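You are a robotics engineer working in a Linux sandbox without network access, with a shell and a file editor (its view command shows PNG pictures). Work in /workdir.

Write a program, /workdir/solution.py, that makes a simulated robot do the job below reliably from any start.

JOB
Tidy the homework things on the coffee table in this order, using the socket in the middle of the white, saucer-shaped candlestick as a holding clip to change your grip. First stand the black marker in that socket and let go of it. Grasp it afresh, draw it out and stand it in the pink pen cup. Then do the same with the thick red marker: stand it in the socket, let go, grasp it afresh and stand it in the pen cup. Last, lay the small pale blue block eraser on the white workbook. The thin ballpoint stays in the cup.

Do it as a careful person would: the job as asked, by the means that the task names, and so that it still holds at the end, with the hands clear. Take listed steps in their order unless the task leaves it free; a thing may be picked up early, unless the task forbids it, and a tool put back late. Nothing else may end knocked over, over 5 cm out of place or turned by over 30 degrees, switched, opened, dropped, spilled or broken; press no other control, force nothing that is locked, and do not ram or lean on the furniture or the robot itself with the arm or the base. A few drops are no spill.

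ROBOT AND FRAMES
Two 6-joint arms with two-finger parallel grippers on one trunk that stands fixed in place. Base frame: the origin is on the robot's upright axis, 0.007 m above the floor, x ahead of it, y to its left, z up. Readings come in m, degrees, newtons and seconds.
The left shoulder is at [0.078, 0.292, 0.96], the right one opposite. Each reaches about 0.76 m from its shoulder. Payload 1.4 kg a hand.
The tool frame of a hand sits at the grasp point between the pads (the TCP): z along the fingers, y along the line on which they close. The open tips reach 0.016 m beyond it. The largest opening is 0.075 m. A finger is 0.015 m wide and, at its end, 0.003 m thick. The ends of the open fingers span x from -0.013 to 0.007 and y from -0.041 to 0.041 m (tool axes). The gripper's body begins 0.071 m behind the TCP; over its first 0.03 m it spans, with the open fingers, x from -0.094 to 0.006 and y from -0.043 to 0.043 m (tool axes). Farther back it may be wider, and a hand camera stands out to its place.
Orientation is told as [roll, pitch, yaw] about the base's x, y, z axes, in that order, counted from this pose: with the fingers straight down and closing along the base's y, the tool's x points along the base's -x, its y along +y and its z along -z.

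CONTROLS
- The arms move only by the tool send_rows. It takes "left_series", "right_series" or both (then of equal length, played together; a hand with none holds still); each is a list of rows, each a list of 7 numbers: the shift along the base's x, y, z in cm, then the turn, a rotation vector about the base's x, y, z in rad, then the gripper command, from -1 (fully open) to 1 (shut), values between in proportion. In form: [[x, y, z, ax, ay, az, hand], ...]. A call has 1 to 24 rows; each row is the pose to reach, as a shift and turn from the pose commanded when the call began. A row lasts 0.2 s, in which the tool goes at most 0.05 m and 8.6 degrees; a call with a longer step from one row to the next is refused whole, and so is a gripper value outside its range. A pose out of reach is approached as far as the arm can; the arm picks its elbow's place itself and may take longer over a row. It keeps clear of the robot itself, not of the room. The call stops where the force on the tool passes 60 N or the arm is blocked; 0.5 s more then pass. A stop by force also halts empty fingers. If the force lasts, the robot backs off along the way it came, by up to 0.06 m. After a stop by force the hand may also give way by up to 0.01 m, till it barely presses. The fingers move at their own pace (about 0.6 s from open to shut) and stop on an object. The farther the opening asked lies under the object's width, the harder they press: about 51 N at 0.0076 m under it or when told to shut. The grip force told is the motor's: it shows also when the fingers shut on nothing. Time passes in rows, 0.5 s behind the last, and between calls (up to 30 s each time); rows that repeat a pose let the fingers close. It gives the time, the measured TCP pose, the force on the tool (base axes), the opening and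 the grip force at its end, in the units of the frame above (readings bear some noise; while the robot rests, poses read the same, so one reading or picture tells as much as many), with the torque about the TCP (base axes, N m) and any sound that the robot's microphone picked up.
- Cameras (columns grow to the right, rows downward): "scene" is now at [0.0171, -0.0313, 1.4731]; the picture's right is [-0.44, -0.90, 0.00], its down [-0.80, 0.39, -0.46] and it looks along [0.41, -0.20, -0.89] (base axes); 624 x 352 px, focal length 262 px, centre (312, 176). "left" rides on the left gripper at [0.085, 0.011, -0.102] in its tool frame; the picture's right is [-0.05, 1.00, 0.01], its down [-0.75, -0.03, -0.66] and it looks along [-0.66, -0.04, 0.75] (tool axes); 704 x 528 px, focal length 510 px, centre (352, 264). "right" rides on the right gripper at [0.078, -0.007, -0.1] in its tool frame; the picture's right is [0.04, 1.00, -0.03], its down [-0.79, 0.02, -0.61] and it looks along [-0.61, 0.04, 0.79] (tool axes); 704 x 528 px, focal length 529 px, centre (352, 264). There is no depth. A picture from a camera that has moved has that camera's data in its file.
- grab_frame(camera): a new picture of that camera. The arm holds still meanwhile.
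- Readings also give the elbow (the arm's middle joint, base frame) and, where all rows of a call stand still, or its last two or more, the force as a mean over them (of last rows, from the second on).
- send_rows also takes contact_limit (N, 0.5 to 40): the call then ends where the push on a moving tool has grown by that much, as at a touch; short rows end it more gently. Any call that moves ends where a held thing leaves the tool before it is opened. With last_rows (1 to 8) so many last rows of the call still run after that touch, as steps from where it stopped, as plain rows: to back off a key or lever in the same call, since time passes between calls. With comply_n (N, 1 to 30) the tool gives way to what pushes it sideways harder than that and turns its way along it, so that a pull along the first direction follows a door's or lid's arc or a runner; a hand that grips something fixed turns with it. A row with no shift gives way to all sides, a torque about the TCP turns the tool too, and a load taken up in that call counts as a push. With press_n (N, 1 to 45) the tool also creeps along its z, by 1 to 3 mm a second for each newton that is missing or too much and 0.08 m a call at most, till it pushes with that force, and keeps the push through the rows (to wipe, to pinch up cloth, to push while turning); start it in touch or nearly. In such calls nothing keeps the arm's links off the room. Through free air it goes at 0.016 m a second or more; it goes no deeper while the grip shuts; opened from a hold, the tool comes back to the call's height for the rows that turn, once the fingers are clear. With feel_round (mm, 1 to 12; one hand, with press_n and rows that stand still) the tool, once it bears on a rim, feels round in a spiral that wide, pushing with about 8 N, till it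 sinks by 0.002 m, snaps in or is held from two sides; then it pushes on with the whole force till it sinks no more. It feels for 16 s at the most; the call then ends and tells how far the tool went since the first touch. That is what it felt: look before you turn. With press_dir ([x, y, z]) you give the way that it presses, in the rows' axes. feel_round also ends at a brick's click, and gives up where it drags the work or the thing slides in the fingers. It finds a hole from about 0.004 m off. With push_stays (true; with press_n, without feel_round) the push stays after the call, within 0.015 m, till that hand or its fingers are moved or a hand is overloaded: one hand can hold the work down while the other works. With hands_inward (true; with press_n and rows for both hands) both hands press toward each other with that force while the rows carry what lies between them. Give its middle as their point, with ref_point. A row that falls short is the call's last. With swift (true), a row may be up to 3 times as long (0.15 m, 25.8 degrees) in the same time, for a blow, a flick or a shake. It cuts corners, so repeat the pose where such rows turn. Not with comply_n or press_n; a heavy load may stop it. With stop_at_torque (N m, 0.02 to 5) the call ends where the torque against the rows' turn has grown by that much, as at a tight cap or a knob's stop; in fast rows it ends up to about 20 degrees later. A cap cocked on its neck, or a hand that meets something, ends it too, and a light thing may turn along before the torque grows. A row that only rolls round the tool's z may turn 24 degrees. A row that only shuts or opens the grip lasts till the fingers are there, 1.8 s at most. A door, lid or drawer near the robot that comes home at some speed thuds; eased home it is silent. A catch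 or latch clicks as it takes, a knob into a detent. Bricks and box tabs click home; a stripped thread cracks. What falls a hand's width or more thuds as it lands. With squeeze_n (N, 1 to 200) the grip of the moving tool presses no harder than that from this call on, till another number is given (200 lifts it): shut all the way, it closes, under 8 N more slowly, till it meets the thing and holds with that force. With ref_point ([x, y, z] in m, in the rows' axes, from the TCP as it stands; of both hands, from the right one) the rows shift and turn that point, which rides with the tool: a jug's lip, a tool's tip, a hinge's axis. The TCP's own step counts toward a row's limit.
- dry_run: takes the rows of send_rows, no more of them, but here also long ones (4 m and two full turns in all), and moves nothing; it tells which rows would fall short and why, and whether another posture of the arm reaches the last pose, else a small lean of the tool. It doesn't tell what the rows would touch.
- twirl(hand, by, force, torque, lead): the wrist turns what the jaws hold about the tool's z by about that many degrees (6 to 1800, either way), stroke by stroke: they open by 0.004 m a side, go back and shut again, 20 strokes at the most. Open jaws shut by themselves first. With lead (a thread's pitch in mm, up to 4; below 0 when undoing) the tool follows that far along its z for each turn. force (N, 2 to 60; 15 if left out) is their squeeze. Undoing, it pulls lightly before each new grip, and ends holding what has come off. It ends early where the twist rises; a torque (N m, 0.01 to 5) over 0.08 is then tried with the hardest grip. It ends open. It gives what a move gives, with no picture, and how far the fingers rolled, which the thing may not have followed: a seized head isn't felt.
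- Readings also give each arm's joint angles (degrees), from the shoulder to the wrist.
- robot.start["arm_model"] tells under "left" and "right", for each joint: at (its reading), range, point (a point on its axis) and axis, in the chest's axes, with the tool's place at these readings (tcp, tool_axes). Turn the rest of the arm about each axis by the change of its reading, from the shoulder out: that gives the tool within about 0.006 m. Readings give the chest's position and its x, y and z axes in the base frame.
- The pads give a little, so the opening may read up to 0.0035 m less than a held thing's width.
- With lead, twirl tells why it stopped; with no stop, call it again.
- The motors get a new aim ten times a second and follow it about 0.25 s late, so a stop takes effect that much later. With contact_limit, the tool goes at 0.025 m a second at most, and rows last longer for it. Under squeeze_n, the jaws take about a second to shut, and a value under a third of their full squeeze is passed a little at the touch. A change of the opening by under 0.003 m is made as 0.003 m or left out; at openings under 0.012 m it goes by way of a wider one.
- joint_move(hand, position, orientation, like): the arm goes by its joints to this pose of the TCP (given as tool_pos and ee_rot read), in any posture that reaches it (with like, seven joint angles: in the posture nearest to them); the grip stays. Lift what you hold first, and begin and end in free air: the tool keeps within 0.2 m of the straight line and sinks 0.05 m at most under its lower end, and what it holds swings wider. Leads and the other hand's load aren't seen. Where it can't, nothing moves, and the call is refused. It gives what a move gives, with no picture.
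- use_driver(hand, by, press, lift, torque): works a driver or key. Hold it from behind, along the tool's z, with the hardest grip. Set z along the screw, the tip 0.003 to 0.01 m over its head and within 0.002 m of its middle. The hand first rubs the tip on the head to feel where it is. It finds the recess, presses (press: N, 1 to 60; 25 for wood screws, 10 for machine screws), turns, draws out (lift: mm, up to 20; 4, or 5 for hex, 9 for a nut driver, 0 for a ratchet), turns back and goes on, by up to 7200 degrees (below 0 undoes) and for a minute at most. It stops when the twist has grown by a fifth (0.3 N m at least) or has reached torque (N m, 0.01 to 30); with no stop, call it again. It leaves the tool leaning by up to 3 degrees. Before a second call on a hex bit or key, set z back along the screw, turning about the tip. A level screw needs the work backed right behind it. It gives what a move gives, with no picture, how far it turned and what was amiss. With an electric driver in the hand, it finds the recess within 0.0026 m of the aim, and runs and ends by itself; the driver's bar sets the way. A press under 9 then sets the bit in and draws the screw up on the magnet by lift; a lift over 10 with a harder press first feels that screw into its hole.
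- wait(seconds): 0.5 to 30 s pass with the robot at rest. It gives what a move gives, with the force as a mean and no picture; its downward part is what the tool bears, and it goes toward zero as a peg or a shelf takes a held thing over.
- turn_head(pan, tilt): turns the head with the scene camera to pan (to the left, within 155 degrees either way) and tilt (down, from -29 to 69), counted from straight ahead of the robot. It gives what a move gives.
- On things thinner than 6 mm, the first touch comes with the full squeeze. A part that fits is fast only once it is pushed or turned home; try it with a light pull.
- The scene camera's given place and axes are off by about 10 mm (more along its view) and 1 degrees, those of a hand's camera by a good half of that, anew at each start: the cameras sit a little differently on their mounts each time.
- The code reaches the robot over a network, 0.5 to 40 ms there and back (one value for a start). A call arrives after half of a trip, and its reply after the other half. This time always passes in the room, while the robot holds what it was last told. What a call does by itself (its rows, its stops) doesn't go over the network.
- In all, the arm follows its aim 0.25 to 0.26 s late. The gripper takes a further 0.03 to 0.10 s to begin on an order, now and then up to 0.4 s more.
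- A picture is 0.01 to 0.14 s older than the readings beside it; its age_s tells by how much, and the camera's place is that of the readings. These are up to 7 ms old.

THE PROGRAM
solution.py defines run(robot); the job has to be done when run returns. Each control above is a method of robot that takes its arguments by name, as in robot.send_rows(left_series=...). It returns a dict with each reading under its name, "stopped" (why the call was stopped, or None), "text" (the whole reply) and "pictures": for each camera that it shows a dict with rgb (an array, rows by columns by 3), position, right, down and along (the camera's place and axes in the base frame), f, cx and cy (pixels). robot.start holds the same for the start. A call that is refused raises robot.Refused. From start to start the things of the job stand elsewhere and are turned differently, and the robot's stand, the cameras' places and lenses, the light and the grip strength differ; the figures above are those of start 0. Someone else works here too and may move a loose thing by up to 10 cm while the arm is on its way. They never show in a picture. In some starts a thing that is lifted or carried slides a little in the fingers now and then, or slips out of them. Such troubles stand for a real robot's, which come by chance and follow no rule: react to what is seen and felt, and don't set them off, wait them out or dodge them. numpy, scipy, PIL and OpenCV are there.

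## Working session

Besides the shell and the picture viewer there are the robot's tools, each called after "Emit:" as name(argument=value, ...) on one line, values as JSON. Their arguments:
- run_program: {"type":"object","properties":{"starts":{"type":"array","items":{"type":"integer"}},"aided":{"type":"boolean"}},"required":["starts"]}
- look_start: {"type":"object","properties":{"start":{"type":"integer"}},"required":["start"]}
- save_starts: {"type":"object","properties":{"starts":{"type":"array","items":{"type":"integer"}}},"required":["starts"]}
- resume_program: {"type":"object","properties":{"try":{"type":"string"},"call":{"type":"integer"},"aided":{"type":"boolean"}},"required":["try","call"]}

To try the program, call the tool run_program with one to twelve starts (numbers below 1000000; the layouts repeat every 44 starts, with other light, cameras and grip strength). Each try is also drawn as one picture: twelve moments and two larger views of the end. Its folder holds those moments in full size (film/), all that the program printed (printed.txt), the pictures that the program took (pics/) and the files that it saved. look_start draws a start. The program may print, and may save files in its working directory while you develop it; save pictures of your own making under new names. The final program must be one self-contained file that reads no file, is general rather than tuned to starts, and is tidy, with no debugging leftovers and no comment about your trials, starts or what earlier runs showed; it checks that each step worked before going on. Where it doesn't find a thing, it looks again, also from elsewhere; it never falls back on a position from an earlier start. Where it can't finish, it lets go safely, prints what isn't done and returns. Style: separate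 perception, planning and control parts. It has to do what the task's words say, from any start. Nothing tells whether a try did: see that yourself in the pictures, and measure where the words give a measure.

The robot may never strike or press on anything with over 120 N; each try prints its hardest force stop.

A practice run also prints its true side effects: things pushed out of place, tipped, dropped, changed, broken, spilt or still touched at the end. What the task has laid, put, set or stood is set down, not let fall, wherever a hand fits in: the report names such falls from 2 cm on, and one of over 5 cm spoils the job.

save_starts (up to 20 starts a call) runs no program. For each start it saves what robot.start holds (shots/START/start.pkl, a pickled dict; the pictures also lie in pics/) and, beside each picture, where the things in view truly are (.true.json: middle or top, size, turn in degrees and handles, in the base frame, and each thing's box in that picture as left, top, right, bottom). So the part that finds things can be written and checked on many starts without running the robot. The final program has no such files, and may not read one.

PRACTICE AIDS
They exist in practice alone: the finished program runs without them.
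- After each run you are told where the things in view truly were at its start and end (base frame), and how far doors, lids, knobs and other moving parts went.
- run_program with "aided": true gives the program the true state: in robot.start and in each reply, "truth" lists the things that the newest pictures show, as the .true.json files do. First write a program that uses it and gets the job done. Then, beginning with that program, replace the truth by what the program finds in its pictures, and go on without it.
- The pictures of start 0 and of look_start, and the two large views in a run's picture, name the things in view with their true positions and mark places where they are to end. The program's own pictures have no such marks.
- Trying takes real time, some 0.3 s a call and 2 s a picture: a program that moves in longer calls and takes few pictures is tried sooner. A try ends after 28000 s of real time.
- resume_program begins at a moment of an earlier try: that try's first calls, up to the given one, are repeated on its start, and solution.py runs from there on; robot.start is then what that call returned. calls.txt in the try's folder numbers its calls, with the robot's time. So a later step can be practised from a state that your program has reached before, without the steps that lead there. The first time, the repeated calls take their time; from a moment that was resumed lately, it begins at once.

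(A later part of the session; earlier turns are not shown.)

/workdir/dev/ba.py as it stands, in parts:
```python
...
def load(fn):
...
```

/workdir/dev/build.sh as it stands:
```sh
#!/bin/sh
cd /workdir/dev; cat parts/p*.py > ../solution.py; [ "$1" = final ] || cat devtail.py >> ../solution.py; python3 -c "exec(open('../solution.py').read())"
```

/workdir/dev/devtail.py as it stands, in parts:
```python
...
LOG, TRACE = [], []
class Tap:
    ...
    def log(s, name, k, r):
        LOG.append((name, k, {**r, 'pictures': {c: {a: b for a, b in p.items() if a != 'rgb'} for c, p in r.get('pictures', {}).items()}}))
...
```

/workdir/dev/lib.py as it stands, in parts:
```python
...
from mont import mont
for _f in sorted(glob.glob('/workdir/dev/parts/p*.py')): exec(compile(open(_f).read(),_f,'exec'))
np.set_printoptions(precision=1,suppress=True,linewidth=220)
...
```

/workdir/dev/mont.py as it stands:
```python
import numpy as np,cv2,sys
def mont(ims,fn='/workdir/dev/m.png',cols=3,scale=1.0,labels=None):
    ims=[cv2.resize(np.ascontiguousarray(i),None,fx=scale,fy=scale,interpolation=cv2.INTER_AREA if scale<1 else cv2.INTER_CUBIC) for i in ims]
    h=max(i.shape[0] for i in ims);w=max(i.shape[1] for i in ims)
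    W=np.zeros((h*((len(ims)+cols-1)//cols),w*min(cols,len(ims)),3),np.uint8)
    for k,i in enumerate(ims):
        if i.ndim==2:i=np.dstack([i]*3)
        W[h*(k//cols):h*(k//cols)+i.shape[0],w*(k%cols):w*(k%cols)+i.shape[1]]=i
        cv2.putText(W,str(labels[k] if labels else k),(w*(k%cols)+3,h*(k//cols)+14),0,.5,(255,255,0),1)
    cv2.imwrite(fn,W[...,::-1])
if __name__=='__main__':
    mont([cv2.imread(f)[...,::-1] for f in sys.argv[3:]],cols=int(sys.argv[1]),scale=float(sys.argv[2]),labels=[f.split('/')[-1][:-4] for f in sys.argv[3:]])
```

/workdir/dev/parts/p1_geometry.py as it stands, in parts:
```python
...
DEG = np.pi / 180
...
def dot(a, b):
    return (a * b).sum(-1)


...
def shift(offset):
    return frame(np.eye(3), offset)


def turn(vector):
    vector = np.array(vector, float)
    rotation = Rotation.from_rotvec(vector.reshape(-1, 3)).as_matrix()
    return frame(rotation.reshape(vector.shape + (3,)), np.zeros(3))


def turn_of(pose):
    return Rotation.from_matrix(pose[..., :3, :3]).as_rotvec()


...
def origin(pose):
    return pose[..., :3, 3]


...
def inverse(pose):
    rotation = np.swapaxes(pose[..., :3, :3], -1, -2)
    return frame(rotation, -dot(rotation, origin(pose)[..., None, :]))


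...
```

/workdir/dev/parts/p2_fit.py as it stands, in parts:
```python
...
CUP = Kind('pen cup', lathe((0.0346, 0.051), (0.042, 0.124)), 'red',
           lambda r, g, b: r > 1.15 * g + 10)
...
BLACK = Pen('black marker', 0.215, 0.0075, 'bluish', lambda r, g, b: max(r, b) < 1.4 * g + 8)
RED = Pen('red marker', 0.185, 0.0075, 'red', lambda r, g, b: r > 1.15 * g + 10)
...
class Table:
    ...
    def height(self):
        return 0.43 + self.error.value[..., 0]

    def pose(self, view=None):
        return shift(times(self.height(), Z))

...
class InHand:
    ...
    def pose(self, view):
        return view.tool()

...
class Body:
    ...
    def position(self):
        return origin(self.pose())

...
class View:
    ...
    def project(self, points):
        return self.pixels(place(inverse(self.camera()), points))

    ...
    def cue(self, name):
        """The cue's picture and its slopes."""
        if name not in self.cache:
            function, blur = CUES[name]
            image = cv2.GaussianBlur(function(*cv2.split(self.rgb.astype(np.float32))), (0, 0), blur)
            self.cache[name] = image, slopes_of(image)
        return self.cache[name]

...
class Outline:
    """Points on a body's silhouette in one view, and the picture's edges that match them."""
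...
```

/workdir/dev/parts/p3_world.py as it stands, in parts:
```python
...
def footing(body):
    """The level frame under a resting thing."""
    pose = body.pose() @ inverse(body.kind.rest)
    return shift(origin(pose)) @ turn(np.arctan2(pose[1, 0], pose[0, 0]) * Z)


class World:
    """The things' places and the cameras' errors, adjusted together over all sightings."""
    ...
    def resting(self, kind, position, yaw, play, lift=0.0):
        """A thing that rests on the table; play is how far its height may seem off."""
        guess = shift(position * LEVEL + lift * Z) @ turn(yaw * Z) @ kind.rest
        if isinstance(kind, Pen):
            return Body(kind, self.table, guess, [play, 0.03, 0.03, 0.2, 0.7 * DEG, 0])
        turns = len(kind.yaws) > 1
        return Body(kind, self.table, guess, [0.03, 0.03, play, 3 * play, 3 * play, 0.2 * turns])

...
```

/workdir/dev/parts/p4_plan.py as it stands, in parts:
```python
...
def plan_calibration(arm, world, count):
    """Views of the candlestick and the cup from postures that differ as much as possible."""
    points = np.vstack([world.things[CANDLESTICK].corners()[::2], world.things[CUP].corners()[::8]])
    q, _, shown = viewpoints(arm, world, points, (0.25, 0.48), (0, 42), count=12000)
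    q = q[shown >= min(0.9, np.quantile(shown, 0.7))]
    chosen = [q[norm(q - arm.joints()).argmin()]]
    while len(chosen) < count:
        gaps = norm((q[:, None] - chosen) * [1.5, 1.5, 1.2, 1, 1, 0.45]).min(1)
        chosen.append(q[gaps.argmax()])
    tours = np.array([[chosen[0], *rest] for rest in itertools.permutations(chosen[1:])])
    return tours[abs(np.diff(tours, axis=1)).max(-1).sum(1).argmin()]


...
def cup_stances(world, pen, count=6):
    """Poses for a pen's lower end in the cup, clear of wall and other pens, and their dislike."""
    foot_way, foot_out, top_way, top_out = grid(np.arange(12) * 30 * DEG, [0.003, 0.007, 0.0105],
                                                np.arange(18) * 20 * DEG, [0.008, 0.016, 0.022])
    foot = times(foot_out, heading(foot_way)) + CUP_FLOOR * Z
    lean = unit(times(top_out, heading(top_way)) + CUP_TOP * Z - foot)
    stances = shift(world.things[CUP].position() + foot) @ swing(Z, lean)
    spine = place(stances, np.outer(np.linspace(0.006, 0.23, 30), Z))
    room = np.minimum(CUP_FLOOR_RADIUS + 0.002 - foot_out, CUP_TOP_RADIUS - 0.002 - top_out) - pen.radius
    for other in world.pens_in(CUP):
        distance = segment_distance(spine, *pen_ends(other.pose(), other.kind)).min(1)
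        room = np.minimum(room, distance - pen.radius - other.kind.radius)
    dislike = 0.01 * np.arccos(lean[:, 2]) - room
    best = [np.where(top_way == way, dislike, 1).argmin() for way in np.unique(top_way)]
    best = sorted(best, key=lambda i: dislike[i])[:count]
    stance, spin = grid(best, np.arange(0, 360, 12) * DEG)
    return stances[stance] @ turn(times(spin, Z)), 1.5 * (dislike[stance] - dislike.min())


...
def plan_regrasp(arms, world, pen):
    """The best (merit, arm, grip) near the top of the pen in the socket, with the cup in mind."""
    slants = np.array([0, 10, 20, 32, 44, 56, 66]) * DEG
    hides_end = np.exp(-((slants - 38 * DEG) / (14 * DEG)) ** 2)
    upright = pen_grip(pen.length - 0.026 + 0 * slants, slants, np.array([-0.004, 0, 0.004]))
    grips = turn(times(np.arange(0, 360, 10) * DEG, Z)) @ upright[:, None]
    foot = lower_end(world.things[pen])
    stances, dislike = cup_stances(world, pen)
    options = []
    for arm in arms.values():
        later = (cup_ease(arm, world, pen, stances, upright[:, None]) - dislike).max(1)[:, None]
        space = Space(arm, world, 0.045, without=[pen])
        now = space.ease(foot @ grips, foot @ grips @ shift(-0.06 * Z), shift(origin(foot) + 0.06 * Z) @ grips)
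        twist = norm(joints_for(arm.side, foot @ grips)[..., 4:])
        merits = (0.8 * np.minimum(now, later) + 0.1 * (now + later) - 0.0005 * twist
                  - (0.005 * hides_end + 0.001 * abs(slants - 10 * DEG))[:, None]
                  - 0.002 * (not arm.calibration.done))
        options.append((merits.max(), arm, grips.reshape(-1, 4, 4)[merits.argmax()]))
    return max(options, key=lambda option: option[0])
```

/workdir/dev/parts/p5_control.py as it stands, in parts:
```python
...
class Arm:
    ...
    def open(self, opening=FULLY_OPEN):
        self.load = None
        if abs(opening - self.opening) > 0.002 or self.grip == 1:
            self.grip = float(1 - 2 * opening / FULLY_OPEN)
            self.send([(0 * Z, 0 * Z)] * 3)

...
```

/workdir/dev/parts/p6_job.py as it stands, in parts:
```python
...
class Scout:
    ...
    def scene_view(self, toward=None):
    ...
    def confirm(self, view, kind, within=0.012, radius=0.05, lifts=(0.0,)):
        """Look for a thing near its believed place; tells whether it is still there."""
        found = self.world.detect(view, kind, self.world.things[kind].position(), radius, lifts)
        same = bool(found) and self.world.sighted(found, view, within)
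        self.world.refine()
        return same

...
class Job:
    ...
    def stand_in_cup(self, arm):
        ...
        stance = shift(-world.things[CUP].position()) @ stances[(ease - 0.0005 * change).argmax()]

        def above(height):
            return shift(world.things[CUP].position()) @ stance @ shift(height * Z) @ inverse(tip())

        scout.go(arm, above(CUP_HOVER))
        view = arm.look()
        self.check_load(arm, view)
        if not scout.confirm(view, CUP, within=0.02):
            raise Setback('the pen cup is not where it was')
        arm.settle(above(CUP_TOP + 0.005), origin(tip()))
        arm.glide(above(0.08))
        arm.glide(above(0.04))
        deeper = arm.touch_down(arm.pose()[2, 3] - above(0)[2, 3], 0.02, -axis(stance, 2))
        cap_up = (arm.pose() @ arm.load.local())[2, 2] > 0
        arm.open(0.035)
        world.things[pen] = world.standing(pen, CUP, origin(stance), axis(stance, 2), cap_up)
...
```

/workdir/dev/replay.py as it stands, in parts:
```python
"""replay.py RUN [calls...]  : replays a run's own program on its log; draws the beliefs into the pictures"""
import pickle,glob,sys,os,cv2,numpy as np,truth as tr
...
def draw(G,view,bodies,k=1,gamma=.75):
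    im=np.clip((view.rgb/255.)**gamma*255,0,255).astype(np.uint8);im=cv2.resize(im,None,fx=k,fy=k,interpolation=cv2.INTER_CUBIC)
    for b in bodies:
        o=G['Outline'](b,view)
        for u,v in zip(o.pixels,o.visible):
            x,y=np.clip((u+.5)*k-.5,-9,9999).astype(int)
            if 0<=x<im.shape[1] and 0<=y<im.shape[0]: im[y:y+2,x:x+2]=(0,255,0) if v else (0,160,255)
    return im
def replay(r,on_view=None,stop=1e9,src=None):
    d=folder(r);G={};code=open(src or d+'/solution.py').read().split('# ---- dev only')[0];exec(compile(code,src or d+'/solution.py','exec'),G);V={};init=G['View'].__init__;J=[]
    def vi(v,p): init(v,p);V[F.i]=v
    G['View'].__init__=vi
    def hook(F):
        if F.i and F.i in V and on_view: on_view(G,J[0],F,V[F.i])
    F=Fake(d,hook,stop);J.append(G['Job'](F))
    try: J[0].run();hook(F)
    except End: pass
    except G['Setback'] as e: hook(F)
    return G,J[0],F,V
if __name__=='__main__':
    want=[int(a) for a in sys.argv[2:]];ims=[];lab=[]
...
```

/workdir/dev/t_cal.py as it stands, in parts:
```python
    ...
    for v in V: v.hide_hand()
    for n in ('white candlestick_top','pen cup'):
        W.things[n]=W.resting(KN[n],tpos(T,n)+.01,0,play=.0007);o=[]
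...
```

View /workdir/dev/m.png

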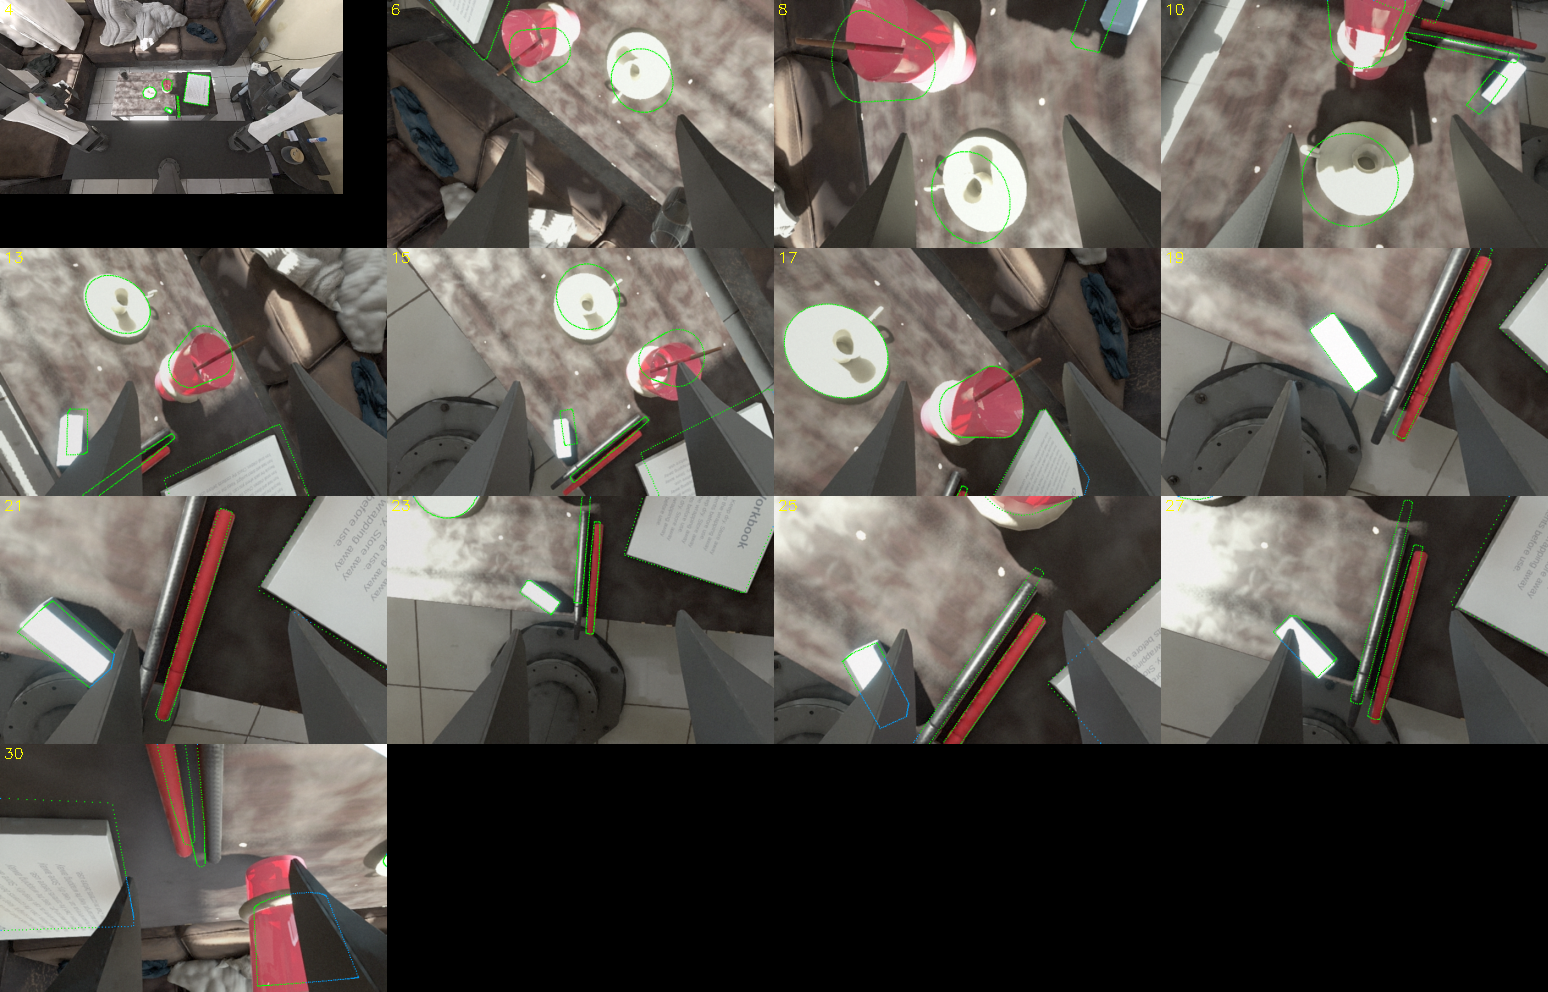

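```bash
cd /workdir/dev; python3 - <<'EOF'
from replay import *
G,J,F,V=replay('4');ims=[]
for i,(x,y) in ((23,(200,0)),(25,(220,100)),(27,(250,30)),(30,(200,0))):
    v=V[i];c=v.cue('bluish')[0];s=np.s_[y:y+400,x:x+300]
    ims.append(np.vstack([v.rgb[s],np.dstack([np.clip((c[s]-np.median(c[s]))*6+128,0,255).astype(np.uint8)]*3)]))
mont(ims,cols=4,scale=1.2)
EOF
```

```text
(no output)
```

View /workdir/dev/m.png

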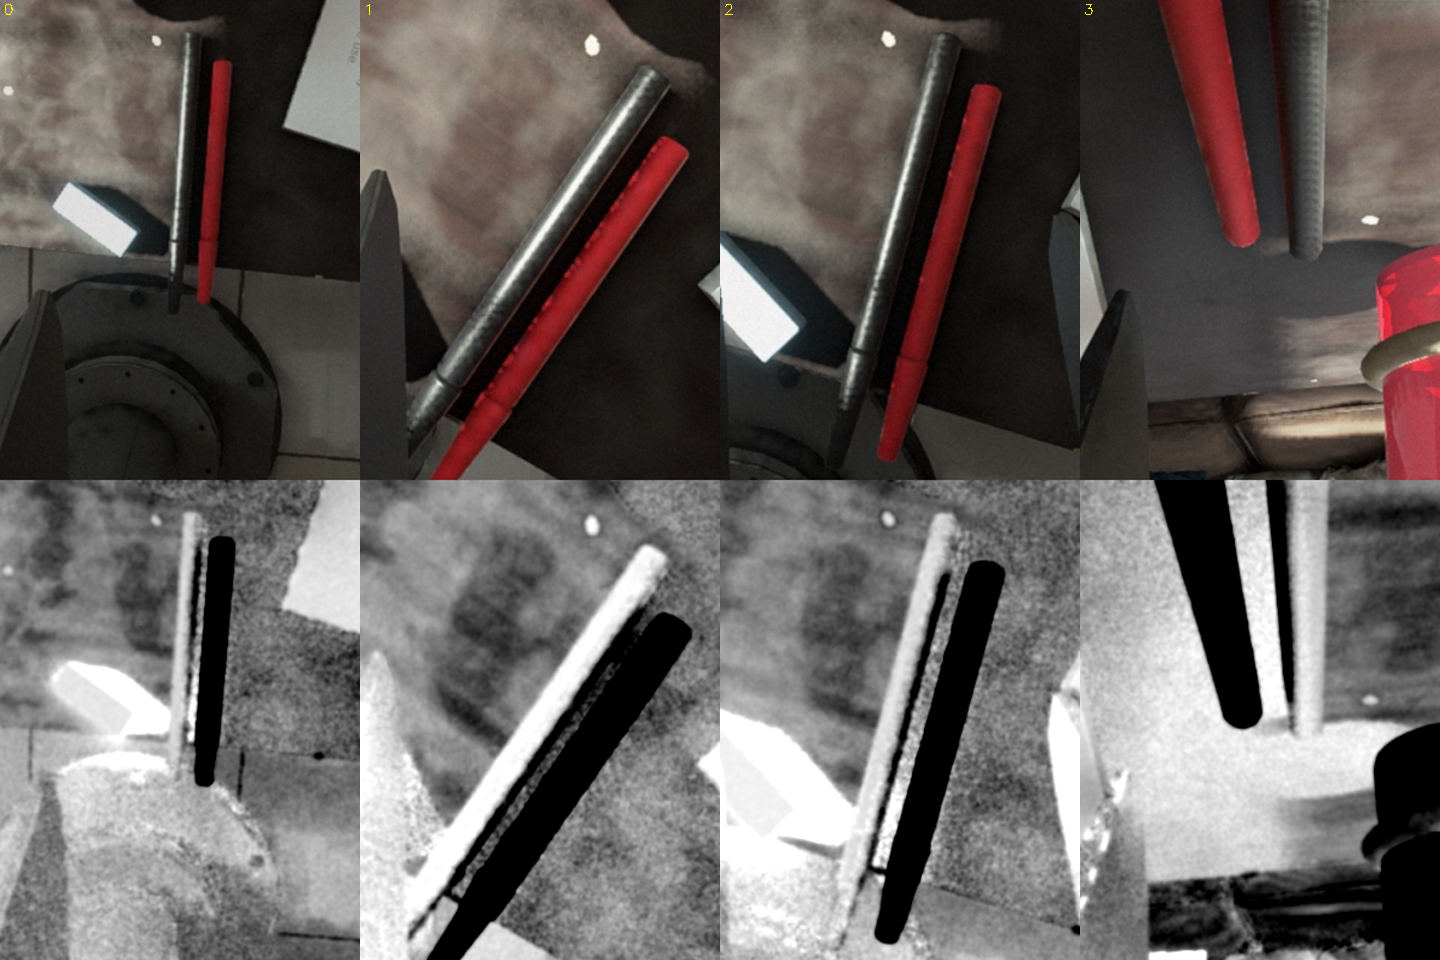

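```bash
cd /workdir/dev; cat > ed.py <<'EOF'
import glob
def sub(a,b,n=1):
    hit=[f for f in glob.glob('/workdir/dev/parts/p*.py') if a in open(f).read()]
    assert len(hit)==1,(len(hit),a[:80]);s=open(hit[0]).read();assert n==0 or s.count(a)==n,(s.count(a),a[:80]);open(hit[0],'w').write(s.replace(a,b))
def redef(head,new):
    """replace the def/class that starts with this line"""
    hit=[f for f in glob.glob('/workdir/dev/parts/p*.py') if '\n'+head in open(f).read()];assert len(hit)==1,(hit,head)
    L=open(hit[0]).read().split('\n');I=[i for i,l in enumerate(L) if l.startswith(head)];assert len(I)==1,head;i=I[0];ind=len(head)-len(head.lstrip());j=i+1
    while j<len(L) and (not L[j].strip() or len(L[j])-len(L[j].lstrip())>ind): j+=1
    k=j
    while not L[k-1].strip(): k-=1
    open(hit[0],'w').write('\n'.join(L[:i]+(new.strip('\n').split('\n')+L[k:] if new.strip() else L[j:])))
EOF
python3 - <<'EOF'
from ed import *
sub("slants = np.array([0, 10, 20, 32, 44, 56, 66]) * DEG\n    hides_end = np.exp(-((slants - 38 * DEG) / (14 * DEG)) ** 2)","slants = np.array([-55, -40, -25, -12, 0, 10, 20, 32, 44, 56, 66]) * DEG\n    hides_end = np.exp(-((slants - 38 * DEG) / (14 * DEG)) ** 2) + 1.2 * (slants < 0)")
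sub("""        if not scout.confirm(view, CUP, within=0.02):""","""        if Outline(world.things[CUP], view).visible.mean() < 0.4:
            view = scout.scene_view()
        if not scout.confirm(view, CUP, within=0.02):""")
EOF
cat >> devtail.py <<'EOF'
# oracle
def _truth(size):
    for n, k, r in LOG[::-1]:
        for t in r.get('truth', []):
            if t['name'] == 'marker' and abs(t['size'][2] - size) < .01: return shift(t['centre']) @ turn(np.radians(t['yaw'] - 90) * Z)
_det = World.detect
def _oracle(s, view, kind, centre, radius, *a, **k):
    if kind is not BLACK or _truth(.215) is None: return _det(s, view, kind, centre, radius, *a, **k)
    red = _det(s, view, RED, s.things[RED].position(), .03) or s.things[RED]
    f = footing(red); t = _truth(.185)
    if dot(f[:3, 0], t[:3, 0]) < 0: f = f @ turn(np.pi * Z)
    f = f @ shift(X * (inverse(f) @ footing(s.things[RED]))[0, 3]) @ inverse(t) @ _truth(.215)
    return s.resting(BLACK, origin(f), turn_of(f)[2], .001, f[2, 3] - s.table.height())
World.detect = _oracle
EOF
./build.sh
```

```text
(no output)
```

Emit:
run_program(starts=[4,16,23], aided=true)

```text
start 4: the program ran to its end; ended at 71 s after 41 calls; force stops 0; side effects: cup pen3 is still touched; picture: runs/010_start4/film.png
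truly, at the start (base frame, m): marker middle [0.386, -0.055, 0.431], turned -87.0 degrees; white candlestick top [0.517, 0.179, 0.429], turned 3.0 degrees; pen cup top [0.545, 0.02, 0.428], turned -87.0 degrees; marker middle [0.383, -0.079, 0.431], turned -87.0 degrees; eraser middle [0.348, 0.008, 0.438], turned 151.0 degrees; workbook middle [0.561, -0.257, 0.431], turned 170.0 degrees; ballpoint pen middle [0.564, 0.022, 0.51], turned -88.0 degrees; pen cup middle [0.545, 0.02, 0.486], turned -87.0 degrees; enamel candlestick middle [0.529, 0.179, 0.441], turned 3.0 degrees; coffee table middle [0.532, 0.039, 0.212], turned -89.0 degrees; glass middle [0.676, 0.415, 0.489], turned -87.0 degrees
truly, at the end (base frame, m): marker middle [0.515, 0.173, 0.611], turned 11.0 degrees; white candlestick top [0.517, 0.179, 0.429], turned 3.0 degrees; marker middle [0.384, -0.08, 0.431], turned -86.0 degrees; eraser middle [0.348, 0.008, 0.438], turned 151.0 degrees; workbook middle [0.561, -0.257, 0.431], turned 170.0 degrees; enamel candlestick middle [0.529, 0.179, 0.441], turned 3.0 degrees; ballpoint pen middle [0.564, 0.022, 0.51], turned -88.0 degrees; pen cup middle [0.545, 0.02, 0.486], turned -87.0 degrees; coffee table middle [0.532, 0.039, 0.212], turned -89.0 degrees; glass middle [0.676, 0.415, 0.489], turned -87.0 degrees
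Not done: the candlestick is not where it was

start 16: the program ran to its end; ended at 80 s after 49 calls; force stops 0; side effects: cup pen3 is still touched; picture: runs/010_start16/film.png
truly, at the start (base frame, m): marker middle [0.417, -0.069, 0.426], turned -90.0 degrees; white candlestick top [0.562, 0.157, 0.424], turned 0.0 degrees; marker middle [0.413, -0.093, 0.426], turned -90.0 degrees; eraser middle [0.407, 0.115, 0.431], turned 87.0 degrees; workbook middle [0.614, -0.288, 0.425], turned -171.0 degrees; ballpoint pen middle [0.563, -0.002, 0.505], turned 43.0 degrees; enamel candlestick middle [0.574, 0.157, 0.436], turned 0.0 degrees; pen cup middle [0.577, -0.016, 0.481], turned 44.0 degrees; coffee table middle [0.568, 0.017, 0.206], turned -92.0 degrees
truly, at the end (base frame, m): marker middle [0.557, 0.152, 0.59], turned 52.0 degrees; marker middle [0.413, -0.098, 0.426], turned -90.0 degrees; eraser middle [0.407, 0.115, 0.431], turned 87.0 degrees; workbook middle [0.614, -0.288, 0.425], turned -171.0 degrees; ballpoint pen middle [0.563, -0.002, 0.505], turned 43.0 degrees; enamel candlestick middle [0.576, 0.163, 0.436], turned 0.0 degrees; pen cup middle [0.577, -0.016, 0.481], turned 44.0 degrees; coffee table middle [0.568, 0.017, 0.206], turned -92.0 degrees; glass middle [0.734, 0.385, 0.483], turned -90.0 degrees
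Not done: the black marker did not go into the socket

start 23: the program ran to its end; ended at 58 s after 27 calls; force stops 0; side effects: none; picture: runs/010_start23/film.png
truly, at the start (base frame, m): marker middle [0.308, -0.26, 0.435], turned -90.0 degrees; white candlestick top [0.453, -0.03, 0.433], turned 0.0 degrees; marker middle [0.296, -0.237, 0.435], turned -90.0 degrees; eraser middle [0.354, -0.069, 0.441], turned -26.0 degrees; workbook middle [0.431, -0.453, 0.434], turned -173.0 degrees; ballpoint pen middle [0.482, -0.208, 0.514], turned 145.0 degrees; pen cup middle [0.492, -0.192, 0.49], turned 146.0 degrees; enamel candlestick middle [0.465, -0.03, 0.445], turned 0.0 degrees; coffee table middle [0.461, -0.17, 0.211], turned -92.0 degrees
truly, at the end (base frame, m): marker middle [0.333, -0.307, 0.435], turned 98.0 degrees; white candlestick top [0.453, -0.03, 0.433], turned 0.0 degrees; pen cup top [0.492, -0.192, 0.431], turned 146.0 degrees; marker middle [0.296, -0.237, 0.435], turned -90.0 degrees; eraser middle [0.354, -0.069, 0.441], turned -26.0 degrees; workbook middle [0.431, -0.453, 0.434], turned -173.0 degrees; ballpoint pen middle [0.482, -0.208, 0.514], turned 145.0 degrees; pen cup middle [0.492, -0.192, 0.49], turned 146.0 degrees; coffee table middle [0.461, -0.17, 0.211], turned -92.0 degrees; enamel candlestick middle [0.465, -0.03, 0.445], turned 0.0 degrees
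Not done: the black marker is not where it was
```

```bash
cd /workdir/dev; python3 - <<'EOF'
s=open('replay.py').read()
s=s.replace(".split('# ---- dev only')[0]","").replace("G['Job'](F)","G['Job'](G['Tap'](F))")
open('replay.py','w').write(s)
EOF
tail -n 7 ../runs/010_start4/trace.txt; tail -n 10 ../runs/010_start16/trace.txt; python3 replay.py 4 41; cp m.png m0.png; python3 replay.py 16 $(grep 'confirm(candle' ../runs/010_start16/trace.txt | awk '{print $1}'); python3 -c "
import cv2,numpy as np;cv2.imwrite('m.png',np.hstack([cv2.imread('m0.png'),cv2.imread('m.png')]))"
```

```text
 27    detect(red marker 0.0300) -> red marker:0.68
 32   touch_down(left 0.0118) -> 0.0021
 36   grasp(left black marker:-1.00)
 38 stand_in_socket(left) !! the candlestick is not where it was
 41  check_load(left)
 41  confirm(candlestick) -> False
 41   detect(candlestick 0.0500 0.0000) -> None
 32   touch_down(left 0.0112) -> -0.0007
 35   grasp(left black marker:-1.00)
 37 stand_in_socket(left) !! the black marker did not go into the socket
 40  check_load(left)
 40  confirm(candlestick) -> True
 40   detect(candlestick 0.0500 0.0000) -> candlestick:0.65
 42  check_load(left)
 42  confirm(candlestick) -> True
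 42   detect(candlestick 0.0500 0.0000) -> candlestick:0.68
 46  touch_down(left 0.0304 0.0300) -> -0.0290
```

View /workdir/dev/m.png

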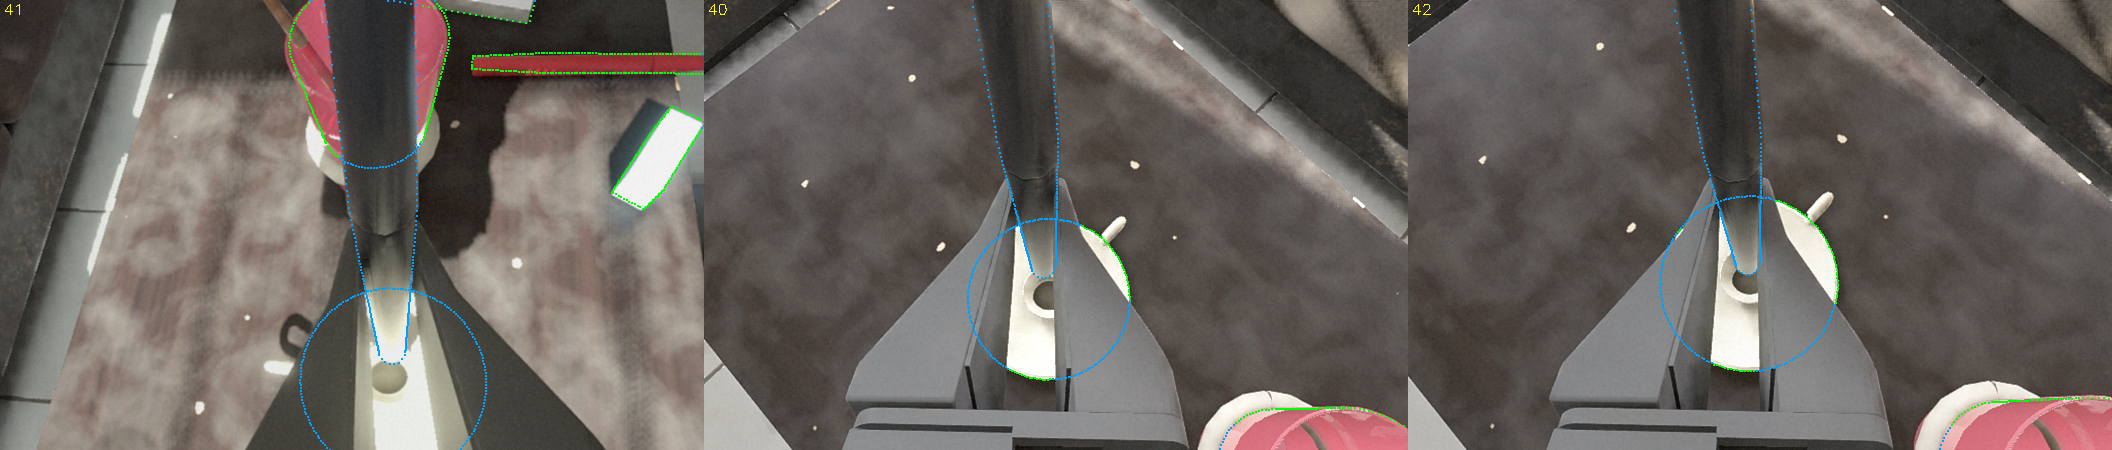

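```bash
cd /workdir/dev; cat > ins.py <<'EOF'
from replay import *
from scipy.spatial.transform import Rotation as Rot
def tends(t):
    a=(Rot.from_euler('z',t['yaw'],degrees=True)*Rot.from_euler('x',t['tilt'],degrees=True)).apply([0,0,1]);return t['centre']-a*t['size'][2]/2,a
if __name__=='__main__':
  ims=[]
  def on_view(G,J,F,v):
    if not hasattr(v,'calibration'): return
    a=J.arms[v.calibration.side];W=J.world
    if not a.load: return
    t=F.T['black' if a.load.kind is G['BLACK'] else 'red'];S=np.array(F.T['white candlestick_top']['top']);c=W.things[G['CANDLESTICK']];Se=c.position()+[0,0,.005];P=a.load.pose(v)
    print(F.i,t,'\n true centre',(t['centre']-S)*1000,'est',(P[:3,3]-Se)*1000,'axis',P[:3,2]*57.3,'est tip',(G['pen_ends'](P,a.load.kind)[0]-Se)*1000,'err',a.load.error.value*1000,'slack',v.slack.value*573,getattr(a.load,'score',0),'size',a.load.kind.size.value*100)
    m=[G['Body'](G['Kind']('m',G['lathe'](p),'x',None),c,np.eye(4),[0]*6) for p in((.0165,.035),(.011,.028))];im=draw(G,v,m+[a.load,c],k=4,gamma=1.3);u=(v.project(Se[None])[0]*4).astype(int);ims.append(im[max(0,u[1]-400):u[1]+150,u[0]-200:u[0]+200])
  for r in sys.argv[1:]: G,J,F,V=replay(r,on_view)
  mont(ims,cols=4)
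EOF
python3 ins.py 4 16; python3 - <<'EOF'
import pickle,numpy as np
np.set_printoptions(precision=1,suppress=True)
L=pickle.load(open('/workdir/runs/010_start16/log.pkl','rb'));p=None
for i,(n,k,r) in enumerate(L):
    if 'left_tool_pos' not in r: continue
    q=np.array(r['left_tool_pos'])*1000
    if i>27: print(i,'cmd',np.array(k['left_series'][-1][:3])*10,'got',q-p,r['left_contact_force'],r['left_gripper_width'])
    p=q
EOF
```

```text
41 {'name': 'marker', 'centre': [0.515, 0.173, 0.611], 'size': [0.015, 0.015, 0.215], 'yaw': 11.0, 'tilt': 0, 'foot_top_z': [0.504, 0.719]} 
 true centre [ -2.  -6. 182.] est [  0.1  -1.6 182.8] axis [ 0.3  0.1 57.3] est tip [-0.5 -1.9 75.3] err [ 0.1 -0.1  2.   6.1  7.  -0. ] slack [0. 0. 0. 0. 0. 0.] 0.6401703545605394 size [-3.5 -0. ]
40 {'name': 'marker', 'centre': [0.563, 0.162, 0.608], 'size': [0.015, 0.015, 0.215], 'yaw': 51.0, 'tilt': 1, 'foot_top_z': [0.501, 0.716]} 
 true centre [  1.   5. 184.] est [  3.2   4.7 189.2] axis [ 0.  -0.3 57.3] est tip [ 3.2  5.3 81.7] err [ -2.5  -0.   -3.4   2.6 -17.9  -0. ] slack [0.1 0.2 0.5 0.4 0.3 0.2] 0.5402571454787616 size [-1.7 -0. ]
42 {'name': 'marker', 'centre': [0.56, 0.157, 0.577], 'size': [0.015, 0.015, 0.215], 'yaw': 53.0, 'tilt': 2, 'foot_top_z': [0.47, 0.685]} 
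 true centre [ -2.   0. 153.] est [ -0.1   0.3 157.9] axis [-0.8 -0.5 57.3] est tip [ 1.4  1.2 50.4] err [ -0.6   0.1  -0.8   1.9 -20.3  -0. ] slack [0.2 0.1 0.6 0.5 0.5 0.2] 0.5657435873247064 size [-1.6 -0. ]
29 cmd [0. 0. 0.] got [ 0.  -0.4  0. ] [1.6, -3.5, -3.8] 0.0235
30 cmd [  4.4   3.9 -29. ] got [ 10.8  -7.  -16.5] [-2.7, 3.2, 4.7] 0.0235
31 cmd [-2.8  3.7 -4.7] got [-1.2  3.4 -4.7] [-2.2, 3.1, 4.5] 0.0235
32 cmd [ -0.2  -0.4 -18.1] got [ -0.7   0.2 -18.7] [-2.9, 3.8, 3.8] 0.0235
33 cmd [ -0.   -0.  -14.2] got [  2.5  -2.6 -10.2] [-3.8, 3.6, 7.2] 0.0235
34 cmd [-0. -0. -4.] got [ 2.7 -3.3 -0.2] [-3.5, 3.7, 8.2] 0.0235
35 cmd [0.  0.  7.7] got [-0.1  1.1  0.7] [5.5, -6.9, -7.8] 0.0233
36 cmd [0. 0. 0.] got [-0.8  0.4 -0.5] [3.6, -3.6, -0.1] 0.0124
37 cmd [ 3.8 -4.6 55.3] got [-9.1 11.2 42.5] [-0.9, 1.1, -0.1] 0.0124
38 cmd [129.7 239.6 210.9] got [135.7 233.  223.4] [-3.1, 2.6, 3.0] 0.0124
39 cmd [ 32.6 -27.4 -66.3] got [ 34.  -25.6 -67.7] [-3.4, 3.5, 3.9] 0.0124
41 cmd [ -4.7  -4.1 -33.2] got [ -3.7  -5.1 -30.9] [-3.3, 3.6, 3.6] 0.0124
43 cmd [  0.3   1.3 -12.3] got [  0.1   0.6 -12.1] [-3.9, 3.7, 4.4] 0.0124
44 cmd [ 1.9 -1.7  4.4] got [-1.   0.1 -1.9] [-2.0, 1.8, 2.0] 0.0124
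45 cmd [ 3.1 -2.   3.5] got [ 1.2 -0.9  0.8] [1.2, -0.1, -2.1] 0.0124
46 cmd [ -3.9   2.8 -17.8] got [ 3.1 -2.3 -6.5] [-4.2, 4.3, 4.9] 0.0124
47 cmd [ -0.   -0.  -33.4] got [16.4 -7.7 -1.4] [-5.8, 2.7, 12.1] 0.0124
48 cmd [ 0.  0. 32.] got [-15.7  13.    0.5] [6.3, -6.0, -6.7] 0.0124
49 cmd [-0.1 -8.  48.3] got [-6.  -6.8 35.1] [3.9, -3.3, -3.6] 0.0124
```

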